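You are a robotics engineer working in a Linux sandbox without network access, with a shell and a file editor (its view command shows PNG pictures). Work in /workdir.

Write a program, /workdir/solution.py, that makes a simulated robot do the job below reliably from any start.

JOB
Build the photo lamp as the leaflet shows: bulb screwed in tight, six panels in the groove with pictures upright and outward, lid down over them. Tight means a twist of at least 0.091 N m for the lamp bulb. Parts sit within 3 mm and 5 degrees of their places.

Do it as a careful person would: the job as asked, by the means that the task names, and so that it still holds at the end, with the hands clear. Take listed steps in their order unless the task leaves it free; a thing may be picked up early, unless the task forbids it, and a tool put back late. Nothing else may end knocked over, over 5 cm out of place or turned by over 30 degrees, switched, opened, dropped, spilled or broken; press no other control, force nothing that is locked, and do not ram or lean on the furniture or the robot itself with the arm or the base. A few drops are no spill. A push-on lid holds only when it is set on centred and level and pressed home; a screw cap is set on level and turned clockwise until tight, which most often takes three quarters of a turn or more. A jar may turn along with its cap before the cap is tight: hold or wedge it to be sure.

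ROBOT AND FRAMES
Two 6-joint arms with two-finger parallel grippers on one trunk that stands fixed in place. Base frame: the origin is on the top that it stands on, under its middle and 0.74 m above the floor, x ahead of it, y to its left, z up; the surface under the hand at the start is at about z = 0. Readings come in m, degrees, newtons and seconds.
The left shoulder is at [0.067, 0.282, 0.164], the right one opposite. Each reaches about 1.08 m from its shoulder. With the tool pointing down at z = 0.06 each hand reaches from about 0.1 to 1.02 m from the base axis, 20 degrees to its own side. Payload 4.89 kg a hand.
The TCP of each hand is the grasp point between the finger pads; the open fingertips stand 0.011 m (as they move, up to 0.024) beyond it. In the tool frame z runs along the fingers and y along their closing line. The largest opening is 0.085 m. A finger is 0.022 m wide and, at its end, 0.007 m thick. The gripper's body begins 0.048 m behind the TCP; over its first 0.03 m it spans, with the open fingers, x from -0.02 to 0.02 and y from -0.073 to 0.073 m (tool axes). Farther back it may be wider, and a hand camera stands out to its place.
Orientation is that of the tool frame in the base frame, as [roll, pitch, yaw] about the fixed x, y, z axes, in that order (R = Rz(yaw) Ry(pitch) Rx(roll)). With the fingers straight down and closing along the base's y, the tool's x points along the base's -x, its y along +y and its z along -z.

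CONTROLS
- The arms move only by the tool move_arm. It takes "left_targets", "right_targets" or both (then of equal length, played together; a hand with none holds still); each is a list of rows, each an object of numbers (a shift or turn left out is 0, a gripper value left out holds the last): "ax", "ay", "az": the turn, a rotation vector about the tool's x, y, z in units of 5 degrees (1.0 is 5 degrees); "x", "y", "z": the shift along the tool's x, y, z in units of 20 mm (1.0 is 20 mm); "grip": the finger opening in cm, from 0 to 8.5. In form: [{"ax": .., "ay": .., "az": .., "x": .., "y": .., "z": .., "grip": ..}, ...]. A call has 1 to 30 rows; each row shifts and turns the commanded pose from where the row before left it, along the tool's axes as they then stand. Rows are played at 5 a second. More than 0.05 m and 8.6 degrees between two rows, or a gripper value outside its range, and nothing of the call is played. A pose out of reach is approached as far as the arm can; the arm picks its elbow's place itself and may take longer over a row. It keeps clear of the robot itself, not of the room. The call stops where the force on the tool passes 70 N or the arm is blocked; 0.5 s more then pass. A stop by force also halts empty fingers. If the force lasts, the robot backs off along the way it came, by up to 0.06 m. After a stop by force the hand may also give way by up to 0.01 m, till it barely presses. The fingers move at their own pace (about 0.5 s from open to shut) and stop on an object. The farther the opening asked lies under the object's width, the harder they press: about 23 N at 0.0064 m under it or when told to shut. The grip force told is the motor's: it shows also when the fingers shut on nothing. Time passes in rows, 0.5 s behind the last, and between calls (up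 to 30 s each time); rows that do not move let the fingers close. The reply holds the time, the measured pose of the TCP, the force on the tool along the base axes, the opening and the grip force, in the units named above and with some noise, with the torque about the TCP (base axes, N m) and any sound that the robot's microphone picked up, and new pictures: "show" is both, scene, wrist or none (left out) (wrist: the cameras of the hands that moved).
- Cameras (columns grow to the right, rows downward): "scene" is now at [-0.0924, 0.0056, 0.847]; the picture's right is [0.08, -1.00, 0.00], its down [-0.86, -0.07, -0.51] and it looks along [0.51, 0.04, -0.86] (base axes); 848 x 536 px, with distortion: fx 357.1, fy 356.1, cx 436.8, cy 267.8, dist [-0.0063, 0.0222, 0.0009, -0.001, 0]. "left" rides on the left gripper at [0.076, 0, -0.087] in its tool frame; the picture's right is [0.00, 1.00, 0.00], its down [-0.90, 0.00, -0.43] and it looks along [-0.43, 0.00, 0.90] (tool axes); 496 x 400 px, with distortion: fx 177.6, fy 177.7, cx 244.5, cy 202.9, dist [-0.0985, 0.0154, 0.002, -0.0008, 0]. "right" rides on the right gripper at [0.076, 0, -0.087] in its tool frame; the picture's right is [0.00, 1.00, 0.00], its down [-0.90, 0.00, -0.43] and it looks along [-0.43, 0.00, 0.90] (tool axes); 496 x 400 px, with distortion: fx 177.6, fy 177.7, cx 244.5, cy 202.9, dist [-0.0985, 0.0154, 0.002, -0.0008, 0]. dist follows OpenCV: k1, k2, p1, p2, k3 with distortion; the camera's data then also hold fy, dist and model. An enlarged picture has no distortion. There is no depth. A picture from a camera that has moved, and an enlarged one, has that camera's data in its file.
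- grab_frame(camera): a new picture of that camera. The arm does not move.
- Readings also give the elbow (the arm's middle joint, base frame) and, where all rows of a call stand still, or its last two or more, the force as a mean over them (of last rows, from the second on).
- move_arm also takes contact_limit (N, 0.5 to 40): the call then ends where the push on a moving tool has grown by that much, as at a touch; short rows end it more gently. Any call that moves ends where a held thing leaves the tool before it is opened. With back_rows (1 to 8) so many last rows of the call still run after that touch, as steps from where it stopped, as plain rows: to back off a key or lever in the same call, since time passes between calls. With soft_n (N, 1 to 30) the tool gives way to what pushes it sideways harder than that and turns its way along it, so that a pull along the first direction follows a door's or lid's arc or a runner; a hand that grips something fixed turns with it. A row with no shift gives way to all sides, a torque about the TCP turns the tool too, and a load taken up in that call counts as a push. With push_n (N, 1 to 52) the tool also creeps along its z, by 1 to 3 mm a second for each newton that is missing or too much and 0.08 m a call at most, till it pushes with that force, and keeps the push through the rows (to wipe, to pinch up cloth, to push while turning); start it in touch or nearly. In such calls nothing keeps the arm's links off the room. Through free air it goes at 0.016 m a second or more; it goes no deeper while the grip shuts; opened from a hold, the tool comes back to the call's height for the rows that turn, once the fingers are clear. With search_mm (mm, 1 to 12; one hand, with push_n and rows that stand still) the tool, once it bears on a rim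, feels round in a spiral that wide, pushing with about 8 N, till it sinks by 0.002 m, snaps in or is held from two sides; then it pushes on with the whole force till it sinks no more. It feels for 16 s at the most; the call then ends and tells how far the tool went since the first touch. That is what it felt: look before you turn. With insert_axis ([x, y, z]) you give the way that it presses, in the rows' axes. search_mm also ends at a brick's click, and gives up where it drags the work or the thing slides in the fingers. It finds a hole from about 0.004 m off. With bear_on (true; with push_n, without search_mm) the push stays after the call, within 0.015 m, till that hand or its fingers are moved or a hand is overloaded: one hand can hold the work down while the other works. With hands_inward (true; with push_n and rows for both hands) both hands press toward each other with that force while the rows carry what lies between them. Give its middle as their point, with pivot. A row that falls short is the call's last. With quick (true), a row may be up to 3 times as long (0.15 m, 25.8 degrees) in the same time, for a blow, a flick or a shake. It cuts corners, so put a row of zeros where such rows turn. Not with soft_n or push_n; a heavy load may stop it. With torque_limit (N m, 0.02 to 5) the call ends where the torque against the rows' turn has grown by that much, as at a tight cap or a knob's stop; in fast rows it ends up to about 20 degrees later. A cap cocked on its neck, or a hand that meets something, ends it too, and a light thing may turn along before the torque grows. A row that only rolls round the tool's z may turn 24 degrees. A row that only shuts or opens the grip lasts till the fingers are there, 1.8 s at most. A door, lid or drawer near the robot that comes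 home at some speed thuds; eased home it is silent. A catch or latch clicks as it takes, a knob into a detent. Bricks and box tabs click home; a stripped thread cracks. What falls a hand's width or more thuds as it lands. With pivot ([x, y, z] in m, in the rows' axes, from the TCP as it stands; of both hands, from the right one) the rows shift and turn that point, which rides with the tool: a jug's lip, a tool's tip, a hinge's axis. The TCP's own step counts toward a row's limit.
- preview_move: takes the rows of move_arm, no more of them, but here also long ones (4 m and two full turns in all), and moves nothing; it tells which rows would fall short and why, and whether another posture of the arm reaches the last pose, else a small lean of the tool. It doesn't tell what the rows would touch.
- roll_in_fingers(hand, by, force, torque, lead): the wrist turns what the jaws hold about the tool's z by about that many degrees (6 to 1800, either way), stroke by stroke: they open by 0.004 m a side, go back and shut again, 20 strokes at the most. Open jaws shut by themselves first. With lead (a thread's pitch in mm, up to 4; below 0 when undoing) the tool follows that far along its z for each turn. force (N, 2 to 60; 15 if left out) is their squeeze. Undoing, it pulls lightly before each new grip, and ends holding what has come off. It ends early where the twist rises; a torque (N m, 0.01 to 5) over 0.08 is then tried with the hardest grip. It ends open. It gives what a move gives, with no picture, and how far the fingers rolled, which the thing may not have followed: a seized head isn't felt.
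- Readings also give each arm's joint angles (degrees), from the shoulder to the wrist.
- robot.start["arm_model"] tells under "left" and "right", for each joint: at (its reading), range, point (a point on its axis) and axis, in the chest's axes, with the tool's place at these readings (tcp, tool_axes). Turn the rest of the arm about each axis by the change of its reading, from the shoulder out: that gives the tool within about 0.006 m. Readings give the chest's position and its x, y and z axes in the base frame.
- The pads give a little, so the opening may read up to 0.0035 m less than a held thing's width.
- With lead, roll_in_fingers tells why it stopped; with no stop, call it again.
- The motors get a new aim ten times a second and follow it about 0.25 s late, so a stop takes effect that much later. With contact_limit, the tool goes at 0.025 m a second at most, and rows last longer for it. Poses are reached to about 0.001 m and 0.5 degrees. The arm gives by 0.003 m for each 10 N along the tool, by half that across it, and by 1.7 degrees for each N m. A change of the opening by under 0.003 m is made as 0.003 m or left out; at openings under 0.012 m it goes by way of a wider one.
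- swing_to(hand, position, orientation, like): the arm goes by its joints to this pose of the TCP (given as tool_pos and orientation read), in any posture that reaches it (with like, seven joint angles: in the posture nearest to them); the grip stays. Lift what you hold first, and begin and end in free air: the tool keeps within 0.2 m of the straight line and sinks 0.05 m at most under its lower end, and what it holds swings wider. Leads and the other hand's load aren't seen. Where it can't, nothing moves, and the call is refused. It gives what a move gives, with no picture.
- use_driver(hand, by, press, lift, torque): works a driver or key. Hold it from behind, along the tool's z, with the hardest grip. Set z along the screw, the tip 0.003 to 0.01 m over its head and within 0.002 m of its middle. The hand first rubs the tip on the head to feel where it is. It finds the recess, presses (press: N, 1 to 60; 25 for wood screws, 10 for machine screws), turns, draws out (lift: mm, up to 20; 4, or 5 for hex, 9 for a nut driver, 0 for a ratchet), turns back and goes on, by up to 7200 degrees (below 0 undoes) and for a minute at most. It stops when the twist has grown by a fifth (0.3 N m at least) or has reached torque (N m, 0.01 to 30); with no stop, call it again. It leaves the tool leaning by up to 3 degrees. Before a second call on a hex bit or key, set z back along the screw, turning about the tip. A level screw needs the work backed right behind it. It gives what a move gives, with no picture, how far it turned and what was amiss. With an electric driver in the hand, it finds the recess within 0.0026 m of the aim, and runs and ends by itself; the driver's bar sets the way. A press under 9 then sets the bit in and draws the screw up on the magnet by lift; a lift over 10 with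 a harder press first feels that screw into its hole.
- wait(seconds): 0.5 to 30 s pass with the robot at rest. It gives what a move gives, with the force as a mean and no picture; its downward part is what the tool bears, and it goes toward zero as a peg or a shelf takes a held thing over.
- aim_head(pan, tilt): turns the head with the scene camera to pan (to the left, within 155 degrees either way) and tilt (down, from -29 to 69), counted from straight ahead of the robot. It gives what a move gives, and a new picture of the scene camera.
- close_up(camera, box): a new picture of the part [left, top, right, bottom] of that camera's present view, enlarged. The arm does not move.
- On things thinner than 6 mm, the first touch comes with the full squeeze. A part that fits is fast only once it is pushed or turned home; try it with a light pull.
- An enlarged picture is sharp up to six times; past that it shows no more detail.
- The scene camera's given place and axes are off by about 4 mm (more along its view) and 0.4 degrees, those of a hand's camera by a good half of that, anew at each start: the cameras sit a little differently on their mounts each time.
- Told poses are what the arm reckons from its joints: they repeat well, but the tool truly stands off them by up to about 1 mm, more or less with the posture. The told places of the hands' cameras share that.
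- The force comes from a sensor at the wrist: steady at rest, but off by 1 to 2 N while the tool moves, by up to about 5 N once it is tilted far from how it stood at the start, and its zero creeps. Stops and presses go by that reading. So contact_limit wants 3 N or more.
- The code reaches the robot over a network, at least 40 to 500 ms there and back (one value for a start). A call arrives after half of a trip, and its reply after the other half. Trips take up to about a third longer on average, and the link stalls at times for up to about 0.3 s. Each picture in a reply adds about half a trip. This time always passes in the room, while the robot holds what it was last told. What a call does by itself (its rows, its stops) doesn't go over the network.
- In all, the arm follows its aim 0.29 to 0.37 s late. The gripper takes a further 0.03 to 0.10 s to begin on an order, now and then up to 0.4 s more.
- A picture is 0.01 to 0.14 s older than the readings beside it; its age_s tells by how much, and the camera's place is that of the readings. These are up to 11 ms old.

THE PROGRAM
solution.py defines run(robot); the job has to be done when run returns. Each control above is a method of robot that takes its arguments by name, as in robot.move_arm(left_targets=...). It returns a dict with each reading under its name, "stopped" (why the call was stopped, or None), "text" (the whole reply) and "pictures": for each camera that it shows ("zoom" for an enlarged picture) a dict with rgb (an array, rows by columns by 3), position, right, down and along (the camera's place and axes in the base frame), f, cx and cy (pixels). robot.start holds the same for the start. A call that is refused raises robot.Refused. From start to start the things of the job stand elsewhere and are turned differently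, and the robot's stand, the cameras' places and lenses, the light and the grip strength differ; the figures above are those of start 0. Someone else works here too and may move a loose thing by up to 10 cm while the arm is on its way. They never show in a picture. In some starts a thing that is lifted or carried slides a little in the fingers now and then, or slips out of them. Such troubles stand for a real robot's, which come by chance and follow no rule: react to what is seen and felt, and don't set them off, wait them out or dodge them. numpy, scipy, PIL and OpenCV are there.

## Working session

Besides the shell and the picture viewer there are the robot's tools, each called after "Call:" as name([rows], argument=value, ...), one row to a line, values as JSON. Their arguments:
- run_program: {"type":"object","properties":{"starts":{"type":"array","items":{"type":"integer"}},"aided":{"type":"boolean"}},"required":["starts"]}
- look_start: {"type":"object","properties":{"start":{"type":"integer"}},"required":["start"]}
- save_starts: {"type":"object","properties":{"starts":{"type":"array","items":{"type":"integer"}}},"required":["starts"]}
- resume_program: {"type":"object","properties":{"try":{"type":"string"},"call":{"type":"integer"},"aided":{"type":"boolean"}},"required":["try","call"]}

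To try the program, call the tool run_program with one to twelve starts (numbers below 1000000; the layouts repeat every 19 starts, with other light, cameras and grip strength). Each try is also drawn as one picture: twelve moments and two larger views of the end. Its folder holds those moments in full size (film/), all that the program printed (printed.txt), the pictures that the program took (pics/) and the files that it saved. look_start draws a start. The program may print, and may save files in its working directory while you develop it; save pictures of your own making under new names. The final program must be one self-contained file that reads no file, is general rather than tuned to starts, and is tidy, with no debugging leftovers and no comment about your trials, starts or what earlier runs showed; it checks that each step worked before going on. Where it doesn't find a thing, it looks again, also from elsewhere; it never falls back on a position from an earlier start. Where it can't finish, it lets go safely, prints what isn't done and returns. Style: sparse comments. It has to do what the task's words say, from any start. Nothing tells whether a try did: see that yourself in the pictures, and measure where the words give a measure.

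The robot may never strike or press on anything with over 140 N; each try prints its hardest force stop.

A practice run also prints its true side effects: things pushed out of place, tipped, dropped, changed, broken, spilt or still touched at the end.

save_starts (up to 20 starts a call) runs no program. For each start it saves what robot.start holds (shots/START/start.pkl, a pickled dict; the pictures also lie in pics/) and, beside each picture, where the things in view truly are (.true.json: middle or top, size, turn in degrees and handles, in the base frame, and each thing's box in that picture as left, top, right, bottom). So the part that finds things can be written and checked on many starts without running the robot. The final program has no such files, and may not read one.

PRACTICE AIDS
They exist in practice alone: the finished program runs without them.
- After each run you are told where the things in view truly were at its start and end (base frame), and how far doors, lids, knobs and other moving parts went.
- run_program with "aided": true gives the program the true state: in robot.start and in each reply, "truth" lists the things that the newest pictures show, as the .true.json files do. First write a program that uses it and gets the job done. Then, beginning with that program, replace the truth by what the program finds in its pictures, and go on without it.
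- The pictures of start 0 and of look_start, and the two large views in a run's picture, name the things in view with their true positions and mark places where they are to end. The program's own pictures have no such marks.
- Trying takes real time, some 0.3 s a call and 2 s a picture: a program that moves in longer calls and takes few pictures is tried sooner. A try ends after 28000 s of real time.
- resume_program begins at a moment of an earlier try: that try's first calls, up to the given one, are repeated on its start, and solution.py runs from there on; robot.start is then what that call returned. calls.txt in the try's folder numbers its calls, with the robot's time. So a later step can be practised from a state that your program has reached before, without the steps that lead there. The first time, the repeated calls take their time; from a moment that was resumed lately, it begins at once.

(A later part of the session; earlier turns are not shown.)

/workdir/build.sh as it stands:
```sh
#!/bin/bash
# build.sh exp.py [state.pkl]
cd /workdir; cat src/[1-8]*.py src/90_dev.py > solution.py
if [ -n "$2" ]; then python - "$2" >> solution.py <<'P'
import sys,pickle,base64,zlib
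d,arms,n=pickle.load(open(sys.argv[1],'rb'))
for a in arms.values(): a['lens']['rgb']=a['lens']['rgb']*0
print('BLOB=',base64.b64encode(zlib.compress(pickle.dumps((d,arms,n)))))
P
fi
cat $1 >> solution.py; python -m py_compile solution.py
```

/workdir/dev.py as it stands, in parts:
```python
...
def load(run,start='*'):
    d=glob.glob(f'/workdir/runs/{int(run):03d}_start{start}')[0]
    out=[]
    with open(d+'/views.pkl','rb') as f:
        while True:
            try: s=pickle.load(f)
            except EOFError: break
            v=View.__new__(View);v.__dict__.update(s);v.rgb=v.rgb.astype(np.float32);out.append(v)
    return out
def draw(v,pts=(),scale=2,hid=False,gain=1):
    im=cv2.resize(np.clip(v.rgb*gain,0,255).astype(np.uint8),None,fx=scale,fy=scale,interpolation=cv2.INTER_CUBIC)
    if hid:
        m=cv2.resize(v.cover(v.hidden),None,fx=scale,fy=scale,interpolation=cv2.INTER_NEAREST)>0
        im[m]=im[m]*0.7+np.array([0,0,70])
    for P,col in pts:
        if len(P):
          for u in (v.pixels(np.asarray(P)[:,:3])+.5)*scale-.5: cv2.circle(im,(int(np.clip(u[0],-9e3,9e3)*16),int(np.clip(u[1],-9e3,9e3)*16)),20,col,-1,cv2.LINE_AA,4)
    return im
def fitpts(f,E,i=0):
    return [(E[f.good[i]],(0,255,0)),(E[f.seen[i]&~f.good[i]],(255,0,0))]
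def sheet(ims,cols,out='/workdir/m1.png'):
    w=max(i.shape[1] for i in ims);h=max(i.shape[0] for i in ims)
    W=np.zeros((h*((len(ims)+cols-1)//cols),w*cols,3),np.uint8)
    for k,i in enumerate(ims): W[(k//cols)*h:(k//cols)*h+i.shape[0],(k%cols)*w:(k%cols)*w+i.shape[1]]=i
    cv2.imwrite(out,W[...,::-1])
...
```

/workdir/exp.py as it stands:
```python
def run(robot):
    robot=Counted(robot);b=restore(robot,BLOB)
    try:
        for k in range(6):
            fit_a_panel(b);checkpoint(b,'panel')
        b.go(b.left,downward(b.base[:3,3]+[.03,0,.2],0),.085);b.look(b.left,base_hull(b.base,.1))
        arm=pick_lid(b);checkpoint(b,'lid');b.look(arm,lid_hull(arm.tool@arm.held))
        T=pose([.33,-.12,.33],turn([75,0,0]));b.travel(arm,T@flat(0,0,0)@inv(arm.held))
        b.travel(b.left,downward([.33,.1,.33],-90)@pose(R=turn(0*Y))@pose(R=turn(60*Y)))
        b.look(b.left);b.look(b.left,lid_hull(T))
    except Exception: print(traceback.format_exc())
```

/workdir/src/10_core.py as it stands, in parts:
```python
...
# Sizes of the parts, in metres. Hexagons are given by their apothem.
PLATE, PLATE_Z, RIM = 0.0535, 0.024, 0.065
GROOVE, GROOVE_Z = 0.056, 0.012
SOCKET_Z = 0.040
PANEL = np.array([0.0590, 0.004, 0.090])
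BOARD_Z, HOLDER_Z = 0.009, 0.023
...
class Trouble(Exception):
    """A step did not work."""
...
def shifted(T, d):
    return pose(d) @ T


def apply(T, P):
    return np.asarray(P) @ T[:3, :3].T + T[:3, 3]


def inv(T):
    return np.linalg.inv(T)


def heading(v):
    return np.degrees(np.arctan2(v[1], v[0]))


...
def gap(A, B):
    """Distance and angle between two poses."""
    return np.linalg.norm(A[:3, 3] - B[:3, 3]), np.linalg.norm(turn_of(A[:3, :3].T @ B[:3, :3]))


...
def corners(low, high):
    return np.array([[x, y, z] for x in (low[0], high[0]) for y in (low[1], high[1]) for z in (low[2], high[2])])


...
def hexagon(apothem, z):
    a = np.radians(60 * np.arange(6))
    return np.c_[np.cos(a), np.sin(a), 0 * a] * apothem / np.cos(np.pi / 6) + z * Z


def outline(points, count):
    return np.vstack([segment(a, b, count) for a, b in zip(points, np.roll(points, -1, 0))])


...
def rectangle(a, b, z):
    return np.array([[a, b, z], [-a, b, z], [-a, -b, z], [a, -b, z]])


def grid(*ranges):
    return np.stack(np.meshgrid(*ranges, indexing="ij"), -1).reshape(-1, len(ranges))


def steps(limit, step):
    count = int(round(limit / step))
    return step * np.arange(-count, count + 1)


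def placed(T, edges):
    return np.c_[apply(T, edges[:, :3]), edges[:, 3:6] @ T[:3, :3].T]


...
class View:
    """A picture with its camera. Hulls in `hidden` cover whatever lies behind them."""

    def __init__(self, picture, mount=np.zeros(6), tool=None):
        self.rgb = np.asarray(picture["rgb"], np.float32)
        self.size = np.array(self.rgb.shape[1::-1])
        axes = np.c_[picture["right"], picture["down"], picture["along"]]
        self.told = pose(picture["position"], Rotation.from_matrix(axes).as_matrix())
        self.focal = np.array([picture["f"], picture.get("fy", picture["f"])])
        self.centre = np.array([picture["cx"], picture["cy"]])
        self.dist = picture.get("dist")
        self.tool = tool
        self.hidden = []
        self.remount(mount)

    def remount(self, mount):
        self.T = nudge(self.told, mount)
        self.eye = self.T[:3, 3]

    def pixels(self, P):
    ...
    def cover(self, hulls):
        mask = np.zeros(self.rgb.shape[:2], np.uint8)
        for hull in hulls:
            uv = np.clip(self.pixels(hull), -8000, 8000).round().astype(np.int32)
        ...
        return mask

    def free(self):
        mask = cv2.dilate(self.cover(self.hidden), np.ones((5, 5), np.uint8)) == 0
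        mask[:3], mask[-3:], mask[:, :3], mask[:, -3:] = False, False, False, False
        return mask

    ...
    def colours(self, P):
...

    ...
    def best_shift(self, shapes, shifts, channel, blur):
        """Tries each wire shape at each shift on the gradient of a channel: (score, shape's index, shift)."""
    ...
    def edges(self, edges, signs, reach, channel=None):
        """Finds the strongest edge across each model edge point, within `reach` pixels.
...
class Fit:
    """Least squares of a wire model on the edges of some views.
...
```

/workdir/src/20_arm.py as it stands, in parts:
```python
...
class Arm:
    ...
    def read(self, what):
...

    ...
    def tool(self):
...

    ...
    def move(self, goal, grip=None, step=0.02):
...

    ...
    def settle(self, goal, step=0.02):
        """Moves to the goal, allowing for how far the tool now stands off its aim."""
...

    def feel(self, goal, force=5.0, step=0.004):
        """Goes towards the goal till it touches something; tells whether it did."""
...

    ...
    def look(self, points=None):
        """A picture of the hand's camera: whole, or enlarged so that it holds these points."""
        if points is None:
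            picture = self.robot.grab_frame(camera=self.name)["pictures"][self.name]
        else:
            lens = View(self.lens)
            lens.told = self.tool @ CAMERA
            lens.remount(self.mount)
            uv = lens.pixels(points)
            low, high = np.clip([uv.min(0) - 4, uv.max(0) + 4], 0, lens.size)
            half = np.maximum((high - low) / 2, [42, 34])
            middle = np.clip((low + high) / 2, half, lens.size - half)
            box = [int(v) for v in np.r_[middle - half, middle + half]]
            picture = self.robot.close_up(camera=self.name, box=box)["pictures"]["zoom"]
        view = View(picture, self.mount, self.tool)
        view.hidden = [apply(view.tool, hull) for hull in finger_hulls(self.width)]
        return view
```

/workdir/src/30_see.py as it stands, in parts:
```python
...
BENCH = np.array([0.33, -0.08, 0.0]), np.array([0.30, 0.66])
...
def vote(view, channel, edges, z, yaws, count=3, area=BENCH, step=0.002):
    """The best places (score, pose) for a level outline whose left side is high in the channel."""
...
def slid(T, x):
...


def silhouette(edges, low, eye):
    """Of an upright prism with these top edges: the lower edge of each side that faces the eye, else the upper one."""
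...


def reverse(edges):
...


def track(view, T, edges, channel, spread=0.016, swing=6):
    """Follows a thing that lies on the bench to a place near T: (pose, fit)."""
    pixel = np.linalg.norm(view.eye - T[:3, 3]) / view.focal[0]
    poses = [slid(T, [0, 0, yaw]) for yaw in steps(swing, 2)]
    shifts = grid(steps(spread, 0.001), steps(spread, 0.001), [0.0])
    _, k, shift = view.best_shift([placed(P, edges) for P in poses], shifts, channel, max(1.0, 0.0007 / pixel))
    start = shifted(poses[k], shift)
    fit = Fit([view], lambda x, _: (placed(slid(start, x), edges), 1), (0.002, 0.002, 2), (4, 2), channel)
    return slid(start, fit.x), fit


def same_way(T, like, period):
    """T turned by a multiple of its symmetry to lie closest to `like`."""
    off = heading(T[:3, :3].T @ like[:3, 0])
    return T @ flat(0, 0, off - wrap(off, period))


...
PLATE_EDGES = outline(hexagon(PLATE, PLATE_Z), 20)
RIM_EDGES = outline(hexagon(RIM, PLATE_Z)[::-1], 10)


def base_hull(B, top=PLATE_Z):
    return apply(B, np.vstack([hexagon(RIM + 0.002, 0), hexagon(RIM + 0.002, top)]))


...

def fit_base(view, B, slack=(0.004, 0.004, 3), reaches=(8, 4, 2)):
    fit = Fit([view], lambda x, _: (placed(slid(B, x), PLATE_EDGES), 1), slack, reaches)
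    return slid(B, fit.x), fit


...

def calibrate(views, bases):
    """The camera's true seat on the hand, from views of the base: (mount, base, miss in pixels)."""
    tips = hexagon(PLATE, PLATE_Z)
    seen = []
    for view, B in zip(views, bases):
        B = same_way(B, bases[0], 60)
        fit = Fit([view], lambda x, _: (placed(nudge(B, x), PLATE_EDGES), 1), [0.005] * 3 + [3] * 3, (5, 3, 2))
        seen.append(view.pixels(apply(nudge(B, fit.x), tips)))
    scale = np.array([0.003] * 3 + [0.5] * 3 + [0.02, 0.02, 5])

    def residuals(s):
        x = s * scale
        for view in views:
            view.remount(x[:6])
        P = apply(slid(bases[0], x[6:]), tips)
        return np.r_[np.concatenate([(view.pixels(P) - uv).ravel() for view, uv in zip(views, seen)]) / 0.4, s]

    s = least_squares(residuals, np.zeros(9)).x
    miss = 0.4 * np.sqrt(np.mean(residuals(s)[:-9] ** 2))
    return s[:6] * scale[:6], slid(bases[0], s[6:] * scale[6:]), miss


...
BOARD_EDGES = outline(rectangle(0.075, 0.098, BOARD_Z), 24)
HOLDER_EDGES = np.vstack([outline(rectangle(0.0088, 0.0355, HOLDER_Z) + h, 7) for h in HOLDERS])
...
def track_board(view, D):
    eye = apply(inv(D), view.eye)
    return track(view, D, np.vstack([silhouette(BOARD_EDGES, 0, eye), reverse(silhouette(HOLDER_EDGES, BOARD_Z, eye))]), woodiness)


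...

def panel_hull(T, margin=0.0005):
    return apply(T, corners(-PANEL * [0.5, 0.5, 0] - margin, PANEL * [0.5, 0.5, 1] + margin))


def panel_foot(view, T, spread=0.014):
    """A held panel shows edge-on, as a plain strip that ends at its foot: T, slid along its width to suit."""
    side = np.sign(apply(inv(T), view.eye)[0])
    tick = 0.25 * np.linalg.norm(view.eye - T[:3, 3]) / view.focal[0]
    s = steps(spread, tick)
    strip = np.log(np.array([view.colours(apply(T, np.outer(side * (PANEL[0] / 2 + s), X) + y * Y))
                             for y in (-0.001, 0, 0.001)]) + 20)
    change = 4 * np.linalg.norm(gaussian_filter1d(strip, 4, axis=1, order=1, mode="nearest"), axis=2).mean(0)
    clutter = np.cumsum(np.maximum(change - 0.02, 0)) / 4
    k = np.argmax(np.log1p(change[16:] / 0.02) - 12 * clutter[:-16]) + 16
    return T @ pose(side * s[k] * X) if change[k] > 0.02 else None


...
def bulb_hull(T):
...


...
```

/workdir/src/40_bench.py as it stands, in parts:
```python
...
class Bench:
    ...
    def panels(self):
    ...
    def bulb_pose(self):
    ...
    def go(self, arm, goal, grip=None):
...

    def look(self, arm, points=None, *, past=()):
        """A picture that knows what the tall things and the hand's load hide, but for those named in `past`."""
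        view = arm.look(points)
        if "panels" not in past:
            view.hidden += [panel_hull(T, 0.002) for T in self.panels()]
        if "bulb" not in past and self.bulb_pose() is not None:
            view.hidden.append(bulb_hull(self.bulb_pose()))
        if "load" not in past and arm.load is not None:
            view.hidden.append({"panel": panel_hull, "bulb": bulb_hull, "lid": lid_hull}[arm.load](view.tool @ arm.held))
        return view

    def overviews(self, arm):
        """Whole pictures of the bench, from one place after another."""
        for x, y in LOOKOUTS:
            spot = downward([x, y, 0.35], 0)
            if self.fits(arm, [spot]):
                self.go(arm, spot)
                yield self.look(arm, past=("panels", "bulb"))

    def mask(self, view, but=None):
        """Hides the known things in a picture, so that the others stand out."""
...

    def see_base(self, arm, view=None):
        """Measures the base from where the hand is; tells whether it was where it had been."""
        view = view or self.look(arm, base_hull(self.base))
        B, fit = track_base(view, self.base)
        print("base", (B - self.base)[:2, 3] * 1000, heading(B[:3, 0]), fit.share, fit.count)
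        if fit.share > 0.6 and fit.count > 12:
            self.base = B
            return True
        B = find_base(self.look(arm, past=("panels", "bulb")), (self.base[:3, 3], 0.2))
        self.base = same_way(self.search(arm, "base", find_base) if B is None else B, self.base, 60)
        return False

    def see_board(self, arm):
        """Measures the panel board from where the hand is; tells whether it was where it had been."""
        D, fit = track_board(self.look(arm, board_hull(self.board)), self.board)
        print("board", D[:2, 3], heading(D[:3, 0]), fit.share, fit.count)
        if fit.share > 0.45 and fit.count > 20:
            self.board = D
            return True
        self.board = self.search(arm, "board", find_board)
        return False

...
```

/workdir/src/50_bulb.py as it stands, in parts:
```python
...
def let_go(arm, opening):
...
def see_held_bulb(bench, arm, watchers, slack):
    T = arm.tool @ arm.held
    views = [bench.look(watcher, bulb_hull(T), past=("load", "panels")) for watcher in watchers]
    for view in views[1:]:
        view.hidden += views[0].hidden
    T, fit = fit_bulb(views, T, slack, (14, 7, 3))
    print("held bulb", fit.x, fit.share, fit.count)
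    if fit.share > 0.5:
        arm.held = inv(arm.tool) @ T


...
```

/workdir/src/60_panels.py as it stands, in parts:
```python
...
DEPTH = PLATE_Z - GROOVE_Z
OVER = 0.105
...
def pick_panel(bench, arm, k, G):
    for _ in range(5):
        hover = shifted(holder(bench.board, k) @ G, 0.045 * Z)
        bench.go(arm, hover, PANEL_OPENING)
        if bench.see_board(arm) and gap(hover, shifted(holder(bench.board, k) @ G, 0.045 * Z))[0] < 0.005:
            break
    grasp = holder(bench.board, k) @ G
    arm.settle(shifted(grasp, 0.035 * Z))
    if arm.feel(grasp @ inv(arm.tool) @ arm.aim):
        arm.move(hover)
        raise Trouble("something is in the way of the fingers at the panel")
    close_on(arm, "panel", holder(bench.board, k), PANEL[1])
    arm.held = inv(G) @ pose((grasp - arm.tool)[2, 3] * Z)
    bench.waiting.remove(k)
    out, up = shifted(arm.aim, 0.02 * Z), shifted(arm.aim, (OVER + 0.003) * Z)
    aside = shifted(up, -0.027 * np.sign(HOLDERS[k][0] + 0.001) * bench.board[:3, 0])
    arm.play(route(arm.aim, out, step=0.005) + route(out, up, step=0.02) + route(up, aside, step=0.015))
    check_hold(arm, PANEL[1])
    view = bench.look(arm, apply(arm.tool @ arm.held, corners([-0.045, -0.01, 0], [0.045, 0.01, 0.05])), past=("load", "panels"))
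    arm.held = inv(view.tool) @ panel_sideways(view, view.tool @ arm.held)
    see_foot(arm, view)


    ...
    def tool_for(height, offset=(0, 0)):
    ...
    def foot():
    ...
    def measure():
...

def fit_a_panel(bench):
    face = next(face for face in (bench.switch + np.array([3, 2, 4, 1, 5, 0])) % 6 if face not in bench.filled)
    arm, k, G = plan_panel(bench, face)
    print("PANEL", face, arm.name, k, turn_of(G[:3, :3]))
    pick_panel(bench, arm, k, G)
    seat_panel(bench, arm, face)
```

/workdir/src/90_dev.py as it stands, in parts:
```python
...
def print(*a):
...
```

View /workdir/m1.png

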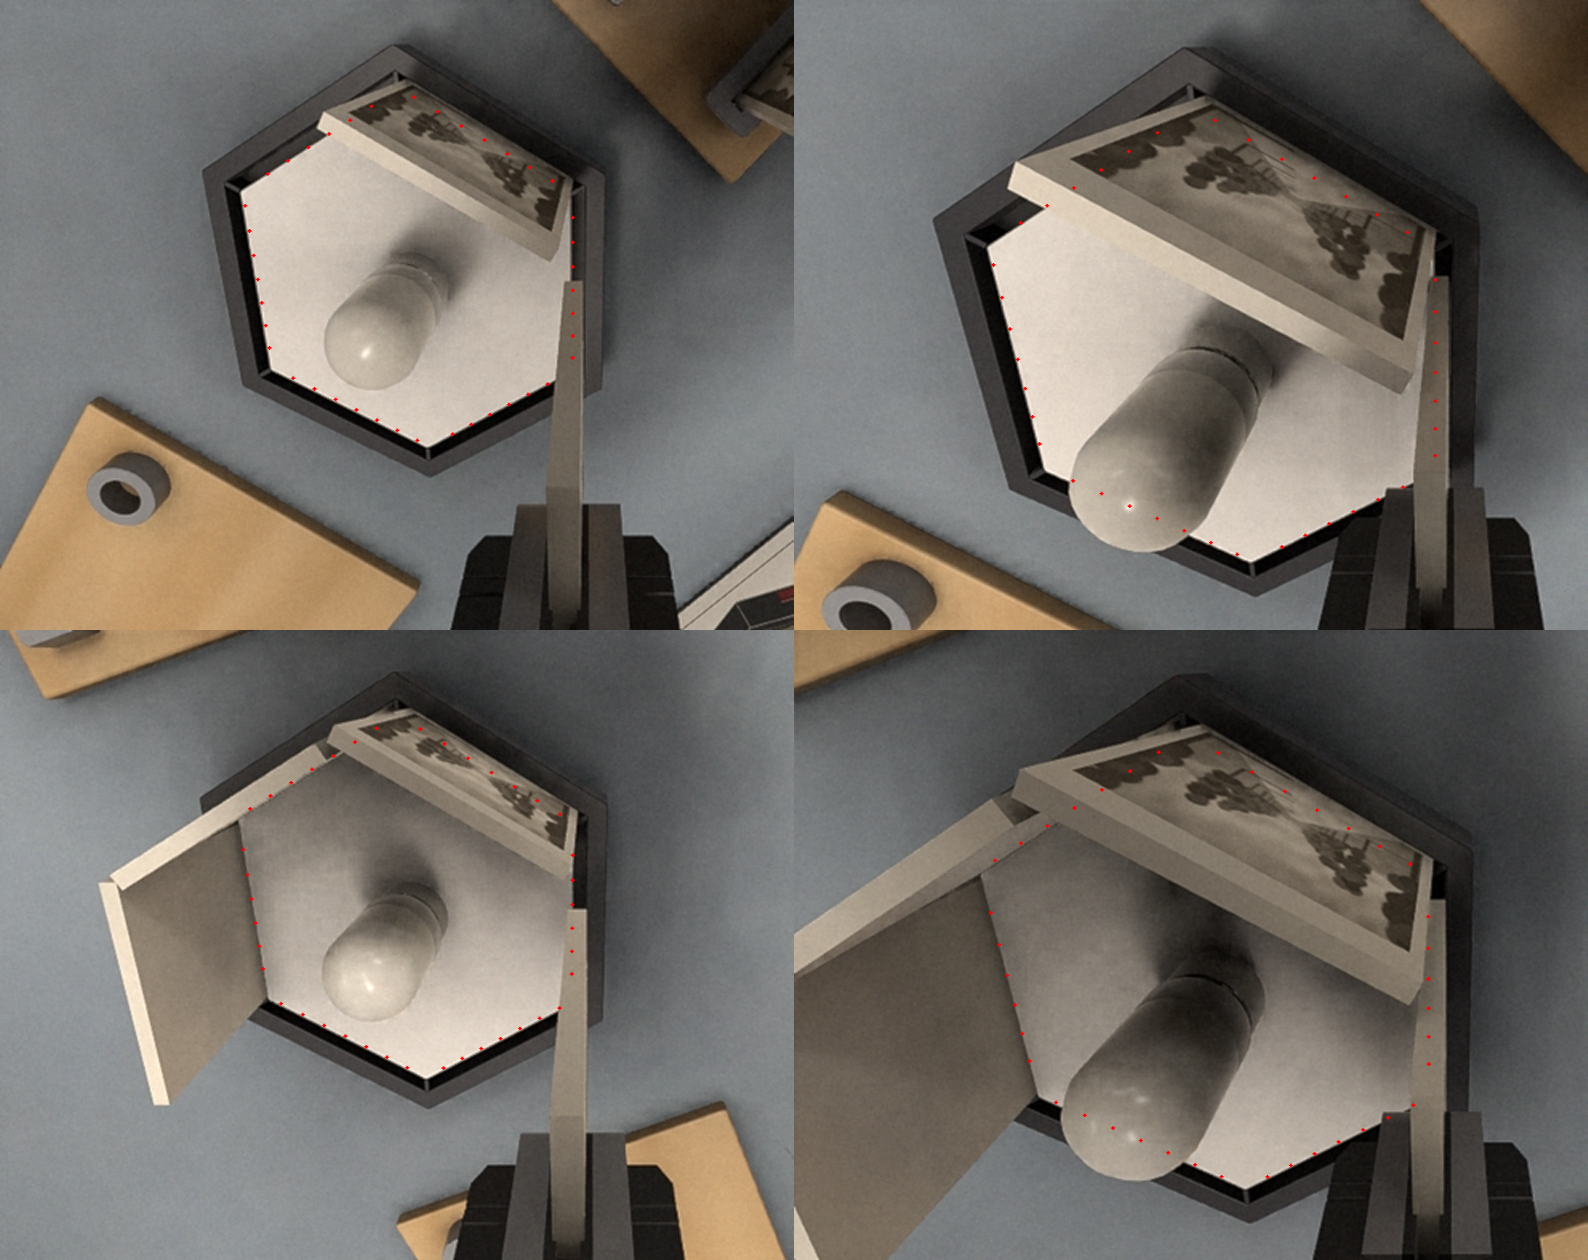

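```bash
cd /workdir
cat > t4.py <<'E'
from dev import *
V=load(9)[1:9]
B=pickle.load(open('runs/009_start4/state22.pkl','rb'))[0]['base'];A=pickle.load(open('runs/009_start4/state22.pkl','rb'))[1]
for v in V:
    v.remount(A[v.hand]['mount'])
    eye=apply(inv(B),v.eye);out=[]
    S=silhouette(outline(hexagon(RIM,PLATE_Z),16),0,eye)
    for name,E,sg in (('plate',PLATE_EDGES,1),('top',S[S[:,2]>.01],-1),('low',S[S[:,2]<.01],-1),('neartop',outline(hexagon(RIM,PLATE_Z),16)[S[:,2]<.01],0),('groove',outline(hexagon(.0587,PLATE_Z),16),-1)):
        if not len(E): continue
        uv,ac,f,seen=v.edges(placed(B,E),sg,3)
        d=((uv-v.pixels(apply(B,E[:,:3])))*ac).sum(1)[f]*np.linalg.norm(v.eye-B[:3,3])/v.focal[0]*1000
        out.append(f'{name} {f.sum()}/{seen.sum()} {np.median(d):.2f}±{d.std():.2f}')
    print(v.hand,*out,sep=' | ')
E
python t4.py
```

```text
right | plate 120/120 0.04±0.36 | top 80/80 0.29±0.43 | low 16/16 1.00±0.12 | neartop 16/16 1.28±1.02 | groove 96/96 0.47±0.39
right | plate 120/120 0.12±0.26 | top 64/64 0.61±0.20 | low 25/32 1.11±0.17 | neartop 32/32 1.07±0.65 | groove 96/96 0.78±0.22
right | plate 120/120 0.04±0.32 | top 64/64 0.64±0.38 | low 21/32 0.40±1.01 | neartop 32/32 0.56±0.50 | groove 96/96 0.63±0.40
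right | plate 120/120 0.04±0.26 | top 58/64 0.82±0.43 | low 32/32 0.57±0.22 | neartop 32/32 0.45±0.37 | groove 96/96 0.76±0.42
left | plate 120/120 0.05±0.13 | top 64/64 0.43±0.21 | low 29/32 0.33±0.19 | neartop 32/32 0.67±0.22 | groove 96/96 0.54±0.29
left | plate 120/120 0.01±0.11 | top 64/64 0.39±0.13 | low 29/32 0.54±0.12 | neartop 32/32 -0.02±0.29 | groove 96/96 0.50±0.25
left | plate 120/120 0.04±0.15 | top 64/64 0.31±0.16 | low 29/32 0.37±0.74 | neartop 32/32 0.77±0.46 | groove 95/96 0.40±0.22
left | plate 120/120 0.07±0.11 | top 64/64 0.40±0.08 | low 32/32 0.62±0.54 | neartop 32/32 0.46±0.56 | groove 96/96 0.44±0.12
```

```bash
cd /workdir; python - <<'E'
s=open('src/10_core.py').read()
s=s.replace('0.0535, 0.024, 0.065','0.0535, 0.024, 0.0654').replace('GROOVE, GROOVE_Z = 0.056,','GROOVE, GROOVE_Z = 0.0563,')
s=s.replace('''        self.hidden = []
''','''        self.own, self.hidden = [], []
''').replace('''self.cover(self.hidden)''','''self.cover(self.own + self.hidden)''')
s=s.replace('Hulls in `hidden` cover whatever lies behind them.','The hulls of the hand (`own`) and of things (`hidden`) cover what lies behind them.')
open('src/10_core.py','w').write(s)
s=open('src/20_arm.py').read()
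s=s.replace('view.hidden = [apply(view.tool','view.own = [apply(view.tool')
open('src/20_arm.py','w').write(s)
s=open('src/50_bulb.py').read()
s=s.replace('view.hidden += views[0].hidden','view.hidden += views[0].own')
open('src/50_bulb.py','w').write(s)

s=open('src/30_see.py').read()
a=s.index('def track(view');b=s.index('def same_way')
s=s[:a]+'''def nearest_match(view, T, edges, channel, spread=0.016, swing=6):
    """The place near T where these edges of a thing on the bench fit best."""
    pixel = np.linalg.norm(view.eye - T[:3, 3]) / view.focal[0]
    poses = [slid(T, [0, 0, yaw]) for yaw in steps(swing, 2)]
    shifts = grid(steps(spread, 0.001), steps(spread, 0.001), [0.0])
    _, k, shift = view.best_shift([placed(P, edges) for P in poses], shifts, channel, max(1.0, 0.0007 / pixel))
    return shifted(poses[k], shift)


'''+s[b:]
a=s.index('RIM_EDGES =');b=s.index('def base_hull')
s=s[:a]+'''RIM_EDGES = outline(hexagon(RIM, PLATE_Z), 14)


'''+s[b:]
a=s.index('def fit_base');b=s.index('def calibrate')
s=s[:a]+'''def base_outline(B, eye):
    return np.vstack([PLATE_EDGES, reverse(silhouette(RIM_EDGES, 0, apply(inv(B), eye)))])


def fit_base(view, B, slack=(0.002, 0.002, 2), reaches=(5, 3, 2)):
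    edges = base_outline(B, view.eye)
    fit = Fit([view], lambda x, _: (placed(slid(B, x), edges), 1), slack, reaches)
    return slid(B, fit.x), fit


def base_guesses(view, area=BENCH):
    edges = np.vstack([PLATE_EDGES, reverse(RIM_EDGES)])
    return [B for score, B in vote(view, brightness, edges, PLATE_Z, steps(30, 3), 4, area) if score > 0.2]


def find_base(view, area=BENCH):
    for B in base_guesses(view, area):
        B, fit = fit_base(view, B, reaches=(max(3, view.focal[0] / 60), 3, 2))
        if fit.good[0][:len(PLATE_EDGES)].mean() > 0.6:
            return B
    return None


'''+s[b:]
s=s.replace('''    return track(view, D, np.vstack([silhouette(BOARD_EDGES, 0, eye), reverse(silhouette(HOLDER_EDGES, BOARD_Z, eye))]), woodiness)
''','''    edges = np.vstack([silhouette(BOARD_EDGES, 0, eye), reverse(silhouette(HOLDER_EDGES, BOARD_Z, eye))])
    D = nearest_match(view, D, edges, woodiness)
    fit = Fit([view], lambda x, _: (placed(slid(D, x), edges), 1), (0.002, 0.002, 2), (4, 2), woodiness)
    return slid(D, fit.x), fit
''')
s=s.replace('''def panel_hull(T, margin=0.0005):
    return apply(T, corners(-PANEL * [0.5, 0.5, 0] - margin, PANEL * [0.5, 0.5, 1] + margin))
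''','''def panel_hull(T, play=0.0, low=0.0):
    """With `play`, it takes in how far the top may lean."""
    return apply(T, np.vstack([rectangle(PANEL[0] / 2, 0.002, low), rectangle(PANEL[0] / 2 + play / 2, 0.002 + play, PANEL[2])]))
''')
s=s.replace('''    strip = np.log(np.array([view.colours(apply(T, np.outer(side * (PANEL[0] / 2 + s), X) + y * Y))
                             for y in (-0.001, 0, 0.001)]) + 20)
''','''    strip = np.array([view.colours(apply(T, np.outer(side * (PANEL[0] / 2 + s), X) + y * Y)) for y in (-0.001, 0, 0.001)])
    strip /= strip[:, :16].mean() + 20
''')
open('src/30_see.py','w').write(s)

s=open('src/40_bench.py').read()
a=s.index('    def look(self');b=s.index('    def overviews')
s=s[:a]+'''    def look(self, arm, points=None, *, past=()):
        """A picture that knows what the tall things and the hand's load hide, but for those named in `past`."""
        view = arm.look(points)
        if "load" not in past and arm.load is not None:
            view.own.append({"panel": panel_hull, "bulb": bulb_hull, "lid": lid_hull}[arm.load](view.tool @ arm.held))
        return self.screen(view, past)

    def screen(self, view, past=()):
        view.hidden = []
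        if "panels" not in past:
            view.hidden += [panel_hull(T, 0.003, 0.016) for T in self.panels()]
        if "bulb" not in past and self.bulb_pose() is not None:
            view.hidden.append(bulb_hull(self.bulb_pose()))
        return view

'''+s[b:]
a=s.index('    def see_base');b=s.index('    def see_board')
s=s[:a]+'''    def accept_base(self, view, B, **how):
        """Takes over the base's pose if the picture shows it near B."""
        before = self.base
        self.base = same_way(B, before, 60)
        B, fit = fit_base(self.screen(view), self.base, **how)
        print("base", (B - before)[:2, 3] * 1000, heading(B[:3, 0]), fit.share, fit.count)
        found = fit.share > 0.55 and fit.count > 20
        self.base = B if found else before
        return found

    def see_base(self, arm, view=None):
        """Measures the base from where the hand is; tells whether it could do so without moving."""
        view = view or self.look(arm, base_hull(self.base))
        if self.accept_base(view, self.base, slack=(0.0007, 0.0007, 0.7), reaches=(3, 2)):
            return True
        if self.accept_base(view, nearest_match(self.screen(view), self.base, base_outline(self.base, view.eye), brightness)):
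            return True
        for view in self.overviews(arm):
            for B in base_guesses(self.mask(view, "base")):
                if self.accept_base(view, B):
                    return False
        raise Trouble("can't find the base")

'''+s[b:]
open('src/40_bench.py','w').write(s)
E
sed -i 's/v.__dict__.update(s);/v.own=[];v.__dict__.update(s);/; s/v.cover(v.hidden)/v.cover(v.own+v.hidden)/' dev.py
./build.sh exp.py runs/009_start4/state99.pkl
```

```text
(no output)
```

Call:
resume_program(try="runs/009_start4", call=99)

```text
start 4: the program ran to its end; ended at 307 s after 59 calls; force stops 0; side effects: lamp panel0 is still touched; picture: runs/013_start4/film.png
truly, at the start (base frame, m): photo lamp base middle [0.282, -0.043, 0.02], turned 9.0 degrees; photo panel middle [0.225, 0.204, 0.054], turned -93.0 degrees; photo panel middle [0.278, 0.201, 0.054], turned -93.0 degrees; photo panel middle [0.335, 0.199, 0.054], turned -93.0 degrees; photo panel middle [0.22, 0.104, 0.054], turned -93.0 degrees; photo panel middle [0.273, 0.101, 0.054], turned -93.0 degrees; photo panel middle [0.33, 0.099, 0.054], turned -93.0 degrees; photo lamp lid middle [0.333, -0.374, 0.025], turned 34.0 degrees; lamp bulb middle [0.29, -0.232, 0.022], turned 12.0 degrees; photo lamp leaflet middle [0.554, -0.107, 0.133], turned -93.0 degrees; lid board middle [0.293, -0.279, 0.012], turned -87.0 degrees; folded cleaning cloth middle [0.94, 0.36, 0.13], turned 180.0 degrees
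truly, at the end (base frame, m): photo lamp base middle [0.282, -0.044, 0.02], turned 9.0 degrees; photo panel middle [0.27, 0.012, 0.087], turned -170.0 degrees; photo panel middle [0.278, 0.201, 0.054], turned -93.0 degrees; photo panel middle [0.335, 0.199, 0.054], turned -93.0 degrees; photo panel middle [0.22, 0.104, 0.054], turned -93.0 degrees; photo panel middle [0.273, 0.101, 0.054], turned -93.0 degrees; photo panel middle [0.33, 0.099, 0.054], turned -93.0 degrees; photo lamp lid middle [0.333, -0.374, 0.025], turned 34.0 degrees; lamp bulb middle [0.282, -0.044, 0.06], turned 109.0 degrees; panel board middle [0.275, 0.151, 0.012], turned -93.0 degrees; photo lamp leaflet middle [0.554, -0.107, 0.133], turned -93.0 degrees; lid board middle [0.293, -0.279, 0.012], turned -87.0 degrees
```

```bash
cd /workdir; cat > brief.sh <<'E'
#!/bin/bash
# brief.sh [dir]: the program's own prints, compact
d=${1:-$(ls -d /workdir/runs/* | tail -1)}; echo $d
cut -c1-200 $d/out.txt | grep -v "^  [#l]" | tr '\n' ';' | sed 's/PANEL/\nPANEL/g; s/  */ /g; s/\([0-9]\.[0-9][0-9][0-9]\)[0-9]*/\1/g; s/foot \[[^]]*\];foot \[[^]]*\];foot \[/foot [/g'; echo
E
chmod +x brief.sh; ./brief.sh
```

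```text
/workdir/runs/013_start4

PANEL 1 left 5 [ 0. 180. 0.];board [0.276 0.151] -2.405 0.637 79;board [0.276 0.151] -2.392 0.676 88;sideways [-0.000 -0.014] 0.933 56;held panel 0.483;held panel -0.093;base [0.524 0.209] 9.758 0.760 143;held panel -0.099;base [-0.041 -0.074] 9.855 0.508 61;base [-0.041 -0.075] 9.855 0.508 61;base [-3.036 -2.298] 9.927 0.946 193;foot [ 0.397 0.110 13.4 ];foot after [0.302 0.884 5.299];held panel 3.389;base [ 0.697 -0.887] 9.933 0.303 37;base [2.937 2.254 ] 9.833 0.542 64;base [0.061 0.208] 9.778 0.955 195;foot [-0.549 0.044 14.306];foot after [-0.596 0.635 5.3 ];held panel -0.198;base [ 0.603 -1.339] 9.896 0.260 32;base [2.885 2.012] 9.828 0.529 62;base [ 0.111 -0.402] 9.873 0.965 197;foot [-0.615 0.279 13.990];foot after [-0.092 0.060 5.084];held panel -0.198;base [ 0.494 -0.644] 9.957 0.271 32;base [2.813 2.599] 9.860 0.521 61;base [-0.425 0.289] 9.837 0.960 196;foot [ 0.04 -0.696 13.599];foot after [-0.071 -0.169 4.799];held panel -0.397;base [ 1.245 -1.677] 9.885 0.344 41;base [3.132 2.177] 9.858 0.529 62;base [ 0.419 -0.022] 9.885 0.955 195;foot [ 1.165 0.489 13.412];foot after [0.951 0.425 4.012];held panel 0.297;base [ 1.071 -1.645] 9.888 0.341 42;base [2.828 2.127] 9.817 0.550 65;foot [-0.819 0.937 13.617];foot after [-0.935 0.849 4.217];Traceback (most recent call last):; File "solution.py", line 1406, in run; fit_a_panel(b);checkpoint(b,'panel'); ~~~~~~~~~~~^^^; File "solution.py", line 1330, in fit_a_panel; seat_panel(bench, arm, face); ~~~~~~~~~~^^^^^^^^^^^^^^^^^^; File "solution.py", line 1322, in seat_panel; raise Trouble("a panel does not enter the groove");<run_path>.Trouble: a panel does not enter the groove;;
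```

```bash
cd /workdir; grep -n "stopped" runs/013_start4/out.txt | cut -c1-170; cat > t4.py <<'E'
from dev import *
V=load(13)
ims=[]
for k in (4,6):
    v=V[k];B0=V[4].state['base']
    B,f=fit_base(v,B0,slack=(0.0007, 0.0007, 0.7), reaches=(3, 2));E=placed(B,base_outline(B,v.eye))
    ims.append(draw(v,fitpts(f,E)+[(panel_hull(v.tool@v.held),(0,0,255))],2,hid=False,gain=1.5))
sheet(ims,2)
E
python t4.py && echo OK
```

```text
34:  #119 go l t 240.4 [0.2702, 0.01, 0.1028] err [0. 0. 0.] [0. 0. 0.] F [0.2, 0.5, 1.1] T -0.02 w 0.0041 20.4 stopped in row 11 (left hand): the force on the tool chang
50:  #127 go l t 255.1 [0.2662, 0.0094, 0.1028] err [0. 0. 0.] [0. 0. 0.] F [-0.3, -0.4, 0.7] T 0.0 w 0.0041 21.7 stopped in row 12 (left hand): the force on the tool cha
66:  #135 go l t 269.6 [0.2674, 0.0089, 0.1026] err [0. 0. 0.] [0. 0. 0.] F [0.4, -0.2, 1.0] T 0.01 w 0.0041 21.6 stopped in row 12 (left hand): the force on the tool cha
82:  #143 go l t 283.7 [0.2669, 0.0085, 0.1023] err [0. 0. 0.] [0. 0. 0.] F [0.1, 0.2, 1.3] T -0.01 w 0.0041 20.9 stopped in row 11 (left hand): the force on the tool cha
98:  #151 go l t 298.2 [0.2682, 0.0097, 0.1015] err [0. 0. 0.] [0. 0. 0.] F [0.1, 0.4, 0.8] T 0.0 w 0.0041 21.4 stopped in row 13 (left hand): the force on the tool chang
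111:  #157 go l t 306.1 [0.2688, 0.0114, 0.1017] err [0. 0. 0.] [0. 0. 0.] F [0.3, 0.0, 0.8] T 0.0 w 0.0041 21.1 stopped in row 12 (left hand): the force on the tool chan
OK
```

View /workdir/m1.png

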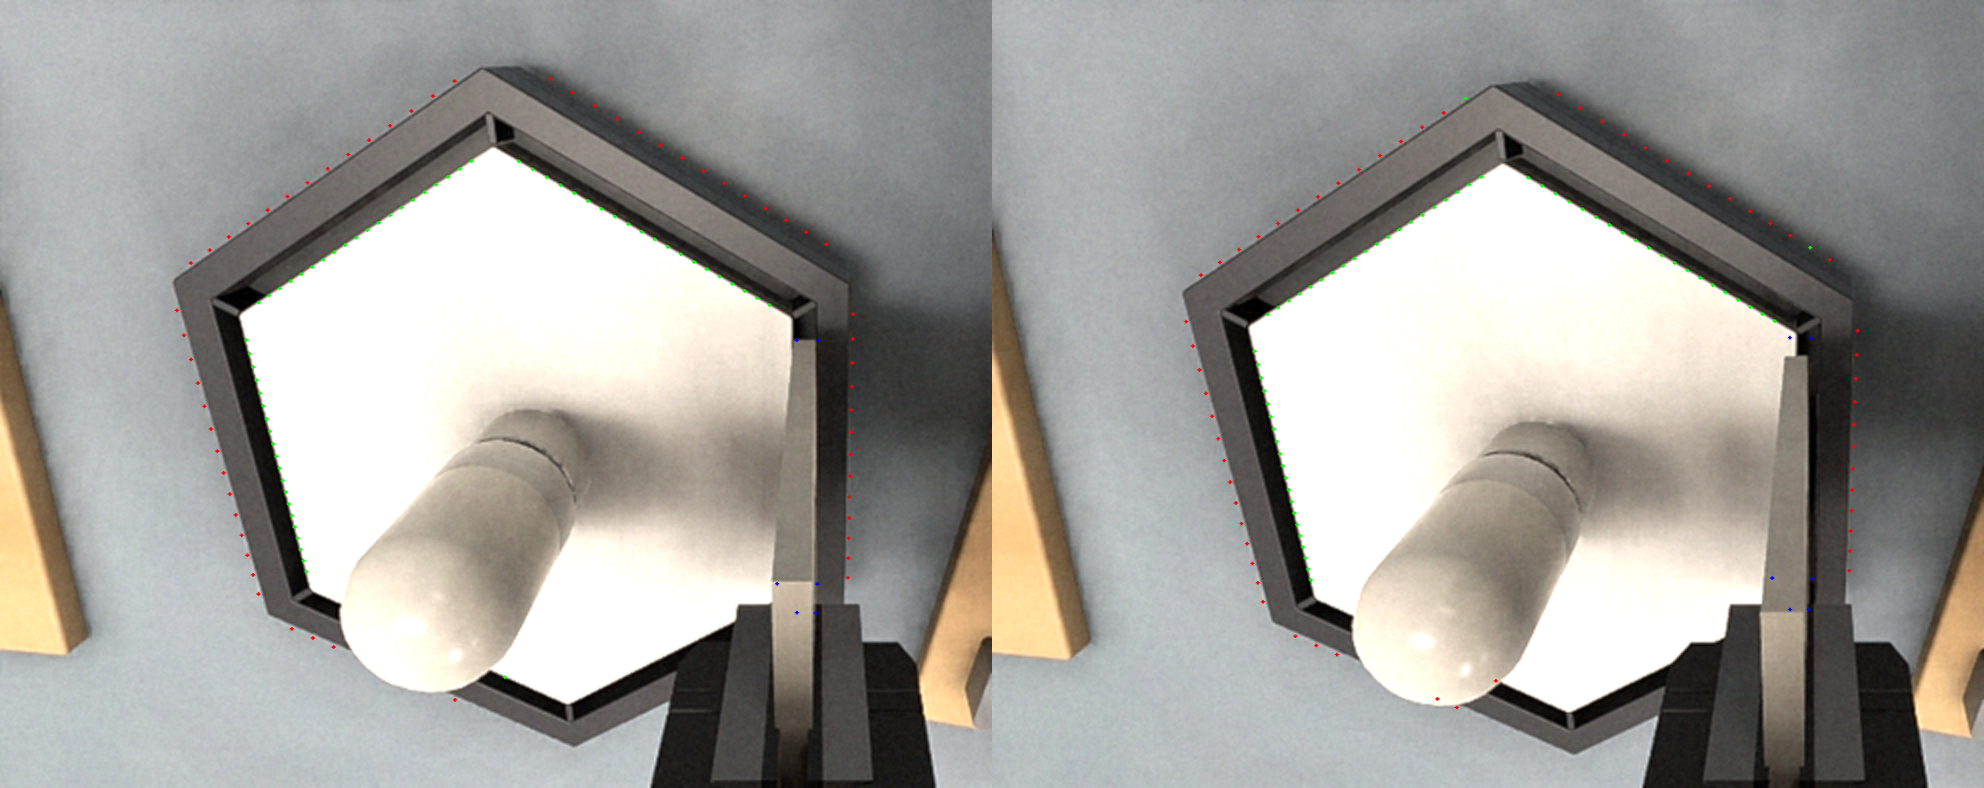

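```bash
cd /workdir
sed -i 's/0.0535, 0.024, 0.0654/0.0535, 0.024, 0.0646/; s/GROOVE, GROOVE_Z = 0.0563,/GROOVE, GROOVE_Z = 0.0559,/' src/10_core.py
python - <<'E'
s=open('src/60_panels.py').read()
a=s.index('    for _ in range(5):\n        bench.go(arm, tool_for(OVER))');b=s.index('def fit_a_panel')
s=s[:a]+'''    def come_down():
        for _ in range(5):
            bench.go(arm, tool_for(OVER))
            if measure() and gap(arm.aim, tool_for(OVER))[0] < 0.004:
                break
        arm.settle(tool_for(OVER - 0.008))
        if arm.feel(tool_for(DEPTH + 0.01) @ inv(arm.tool) @ arm.aim):
            raise Trouble("something is in the panel's way")

    come_down()
    for offset in [(0, 0), (0, 0), (0, 0.0005), (0, -0.0005), (0.001, 0), (-0.001, 0)]:
        if not measure():
            come_down()
            continue
        for height in (0.006, 0.0035, 0.0015):
            arm.settle(tool_for(DEPTH + height, offset))
            print("foot", foot() * 1000)
        arm.feel(shifted(arm.aim, -(DEPTH + 0.004) * Z), 4.0, 0.001)
        print("foot after", foot() * 1000)
        if foot()[2] < 0.006:
            let_go(arm, 0.02)
            bench.filled.append(face)
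            arm.move(shifted(arm.aim, 0.05 * Z), step=0.01)
            return
        arm.move(shifted(arm.aim, (DEPTH + 0.01 - foot()[2]) * Z))
    raise Trouble("a panel does not enter the groove")


'''+s[b:]
open('src/60_panels.py','w').write(s)
E
./build.sh exp.py runs/009_start4/state99.pkl
```

```text
(no output)
```

Call:
resume_program(try="runs/009_start4", call=99)

```text
start 4: the program ran to its end; ended at 444 s after 135 calls; force stops 0; side effects: lamp lid is still touched; picture: runs/014_start4/film.png
truly, at the start (base frame, m): photo lamp base middle [0.282, -0.043, 0.02], turned 9.0 degrees; photo panel middle [0.225, 0.204, 0.054], turned -93.0 degrees; photo panel middle [0.278, 0.201, 0.054], turned -93.0 degrees; photo panel middle [0.335, 0.199, 0.054], turned -93.0 degrees; photo panel middle [0.22, 0.104, 0.054], turned -93.0 degrees; photo panel middle [0.273, 0.101, 0.054], turned -93.0 degrees; photo panel middle [0.33, 0.099, 0.054], turned -93.0 degrees; photo lamp lid middle [0.333, -0.374, 0.025], turned 34.0 degrees; lamp bulb middle [0.29, -0.232, 0.022], turned 12.0 degrees; photo lamp leaflet middle [0.554, -0.107, 0.133], turned -93.0 degrees; lid board middle [0.293, -0.279, 0.012], turned -87.0 degrees; folded cleaning cloth middle [0.94, 0.36, 0.13], turned 180.0 degrees
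truly, at the end (base frame, m): photo lamp base middle [0.282, -0.044, 0.02], turned 9.0 degrees; photo panel middle [0.273, 0.011, 0.057], turned -170.0 degrees; photo panel middle [0.231, -0.025, 0.057], turned -111.0 degrees; photo panel middle [0.239, -0.079, 0.057], turned -50.0 degrees; photo panel middle [0.324, -0.009, 0.057], turned 129.0 degrees; photo panel middle [0.337, -0.063, 0.057], turned 69.0 degrees; photo panel middle [0.292, -0.101, 0.057], turned 9.0 degrees; photo lamp lid middle [0.33, -0.135, 0.332], turned 24.0 degrees; lamp bulb middle [0.282, -0.044, 0.06], turned 109.0 degrees; panel board middle [0.275, 0.151, 0.012], turned -93.0 degrees; photo lamp leaflet middle [0.554, -0.107, 0.133], turned -93.0 degrees; lid board middle [0.293, -0.279, 0.012], turned -87.0 degrees
```

```bash
cd /workdir; ./brief.sh
```

```text
/workdir/runs/014_start4

PANEL 1 left 5 [ 0. 180. 0.];board [0.276 0.151] -2.388 0.617 76;board [0.276 0.151] -2.415 0.666 84;sideways [-0.000 -0.031] 0.966 58;held panel 0.0;held panel 0.277;base [0.563 0.084] 9.915 0.849 158;held panel -0.393;base [-0.318 0.144] 9.919 0.907 108;foot [-0.850 1.010 13.799];foot after [-0.757 0.089 -0.299];CHECKPOINT 119 panel;
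PANEL 0 left 2 [ 0. 180. 0.];board [0.275 0.151] -2.272 0.682 88;sideways [-0.000 -0.019] 0.85 51;held panel 0.321;held panel 0.555;base [-0.036 -0.866] 9.894 0.867 131;held panel 0.097;base [0.011 0.222] 9.864 1.0 78;foot [ 0.127 0.093 13.900];foot after [-0.005 0.068 0.102];CHECKPOINT 137 panel;
PANEL 2 left 4 [ 0. 180. 0.];board [0.277 0.151] -2.304 0.692 117;sideways [-0.000 0.053] 0.716 43;held panel -0.728;held panel -0.279;base [-0.167 1.073] 9.895 0.856 119;held panel 0.099;base [-0.110 0.045] 9.930 0.974 113;foot [-0.531 0.734 14.1 ];foot after [-0.549 -0.098 0.001];CHECKPOINT 155 panel;
PANEL 5 left 1 [ 0. 180. 0.];board [0.276 0.151] -2.290 0.645 91;sideways [-0.000 -0.001] 0.883 53;held panel 0.483;held panel 0.926;base [-0.400 -1.196] 9.927 0.809 102;held panel 0.097;base [0.062 0.174] 9.877 0.890 49;foot [-0.454 -0.934 14.202];foot after [-0.587 -0.396 -0.1 ];CHECKPOINT 173 panel;
PANEL 3 left 3 [180. -0. 0.];board [0.276 0.150] -2.280 0.858 127;sideways [0.000 0.110] 0.966 58;held panel 0.0;held panel 0.648;base [-0.563 0.277] 9.907 0.961 101;held panel -0.392;base [-0.173 0.049] 9.797 0.923 48;foot [ 0.159 -0.441 13.399];foot after [-0.019 -0.813 -0.000];CHECKPOINT 191 panel;
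PANEL 4 left 0 [ 0. 180. 0.];board [0.275 0.150] -2.295 0.714 125;sideways [-0.000 0.064] 0.8 48;held panel -0.885;held panel 0.466;base [0.713 0.028] 9.919 0.581 50;held panel -0.098;base [-0.682 -0.609] 10.029 0.660 37;foot [-0.395 -0.337 12.809];foot after [-0.342 0.107 12.006];held panel 0.0;base [0.347 0.394] 9.934 0.75 39;foot [-0.894 -0.564 13.710];foot after [-0.495 -0.715 -0.096];CHECKPOINT 216 panel;lid [-0.002 -0.001 -0.000 1.807 4.895 -1.580] 0.75 [ 0.331 -0.372 0.008] [ 0.064 -0.064 0.995];lid [ 0.000 -0.000 0.000 1.873 1.264 0.141] 0.934 [ 0.331 -0.373 0.008] [ 0.069 -0.103 0.992];CHECKPOINT 229 lid;
```

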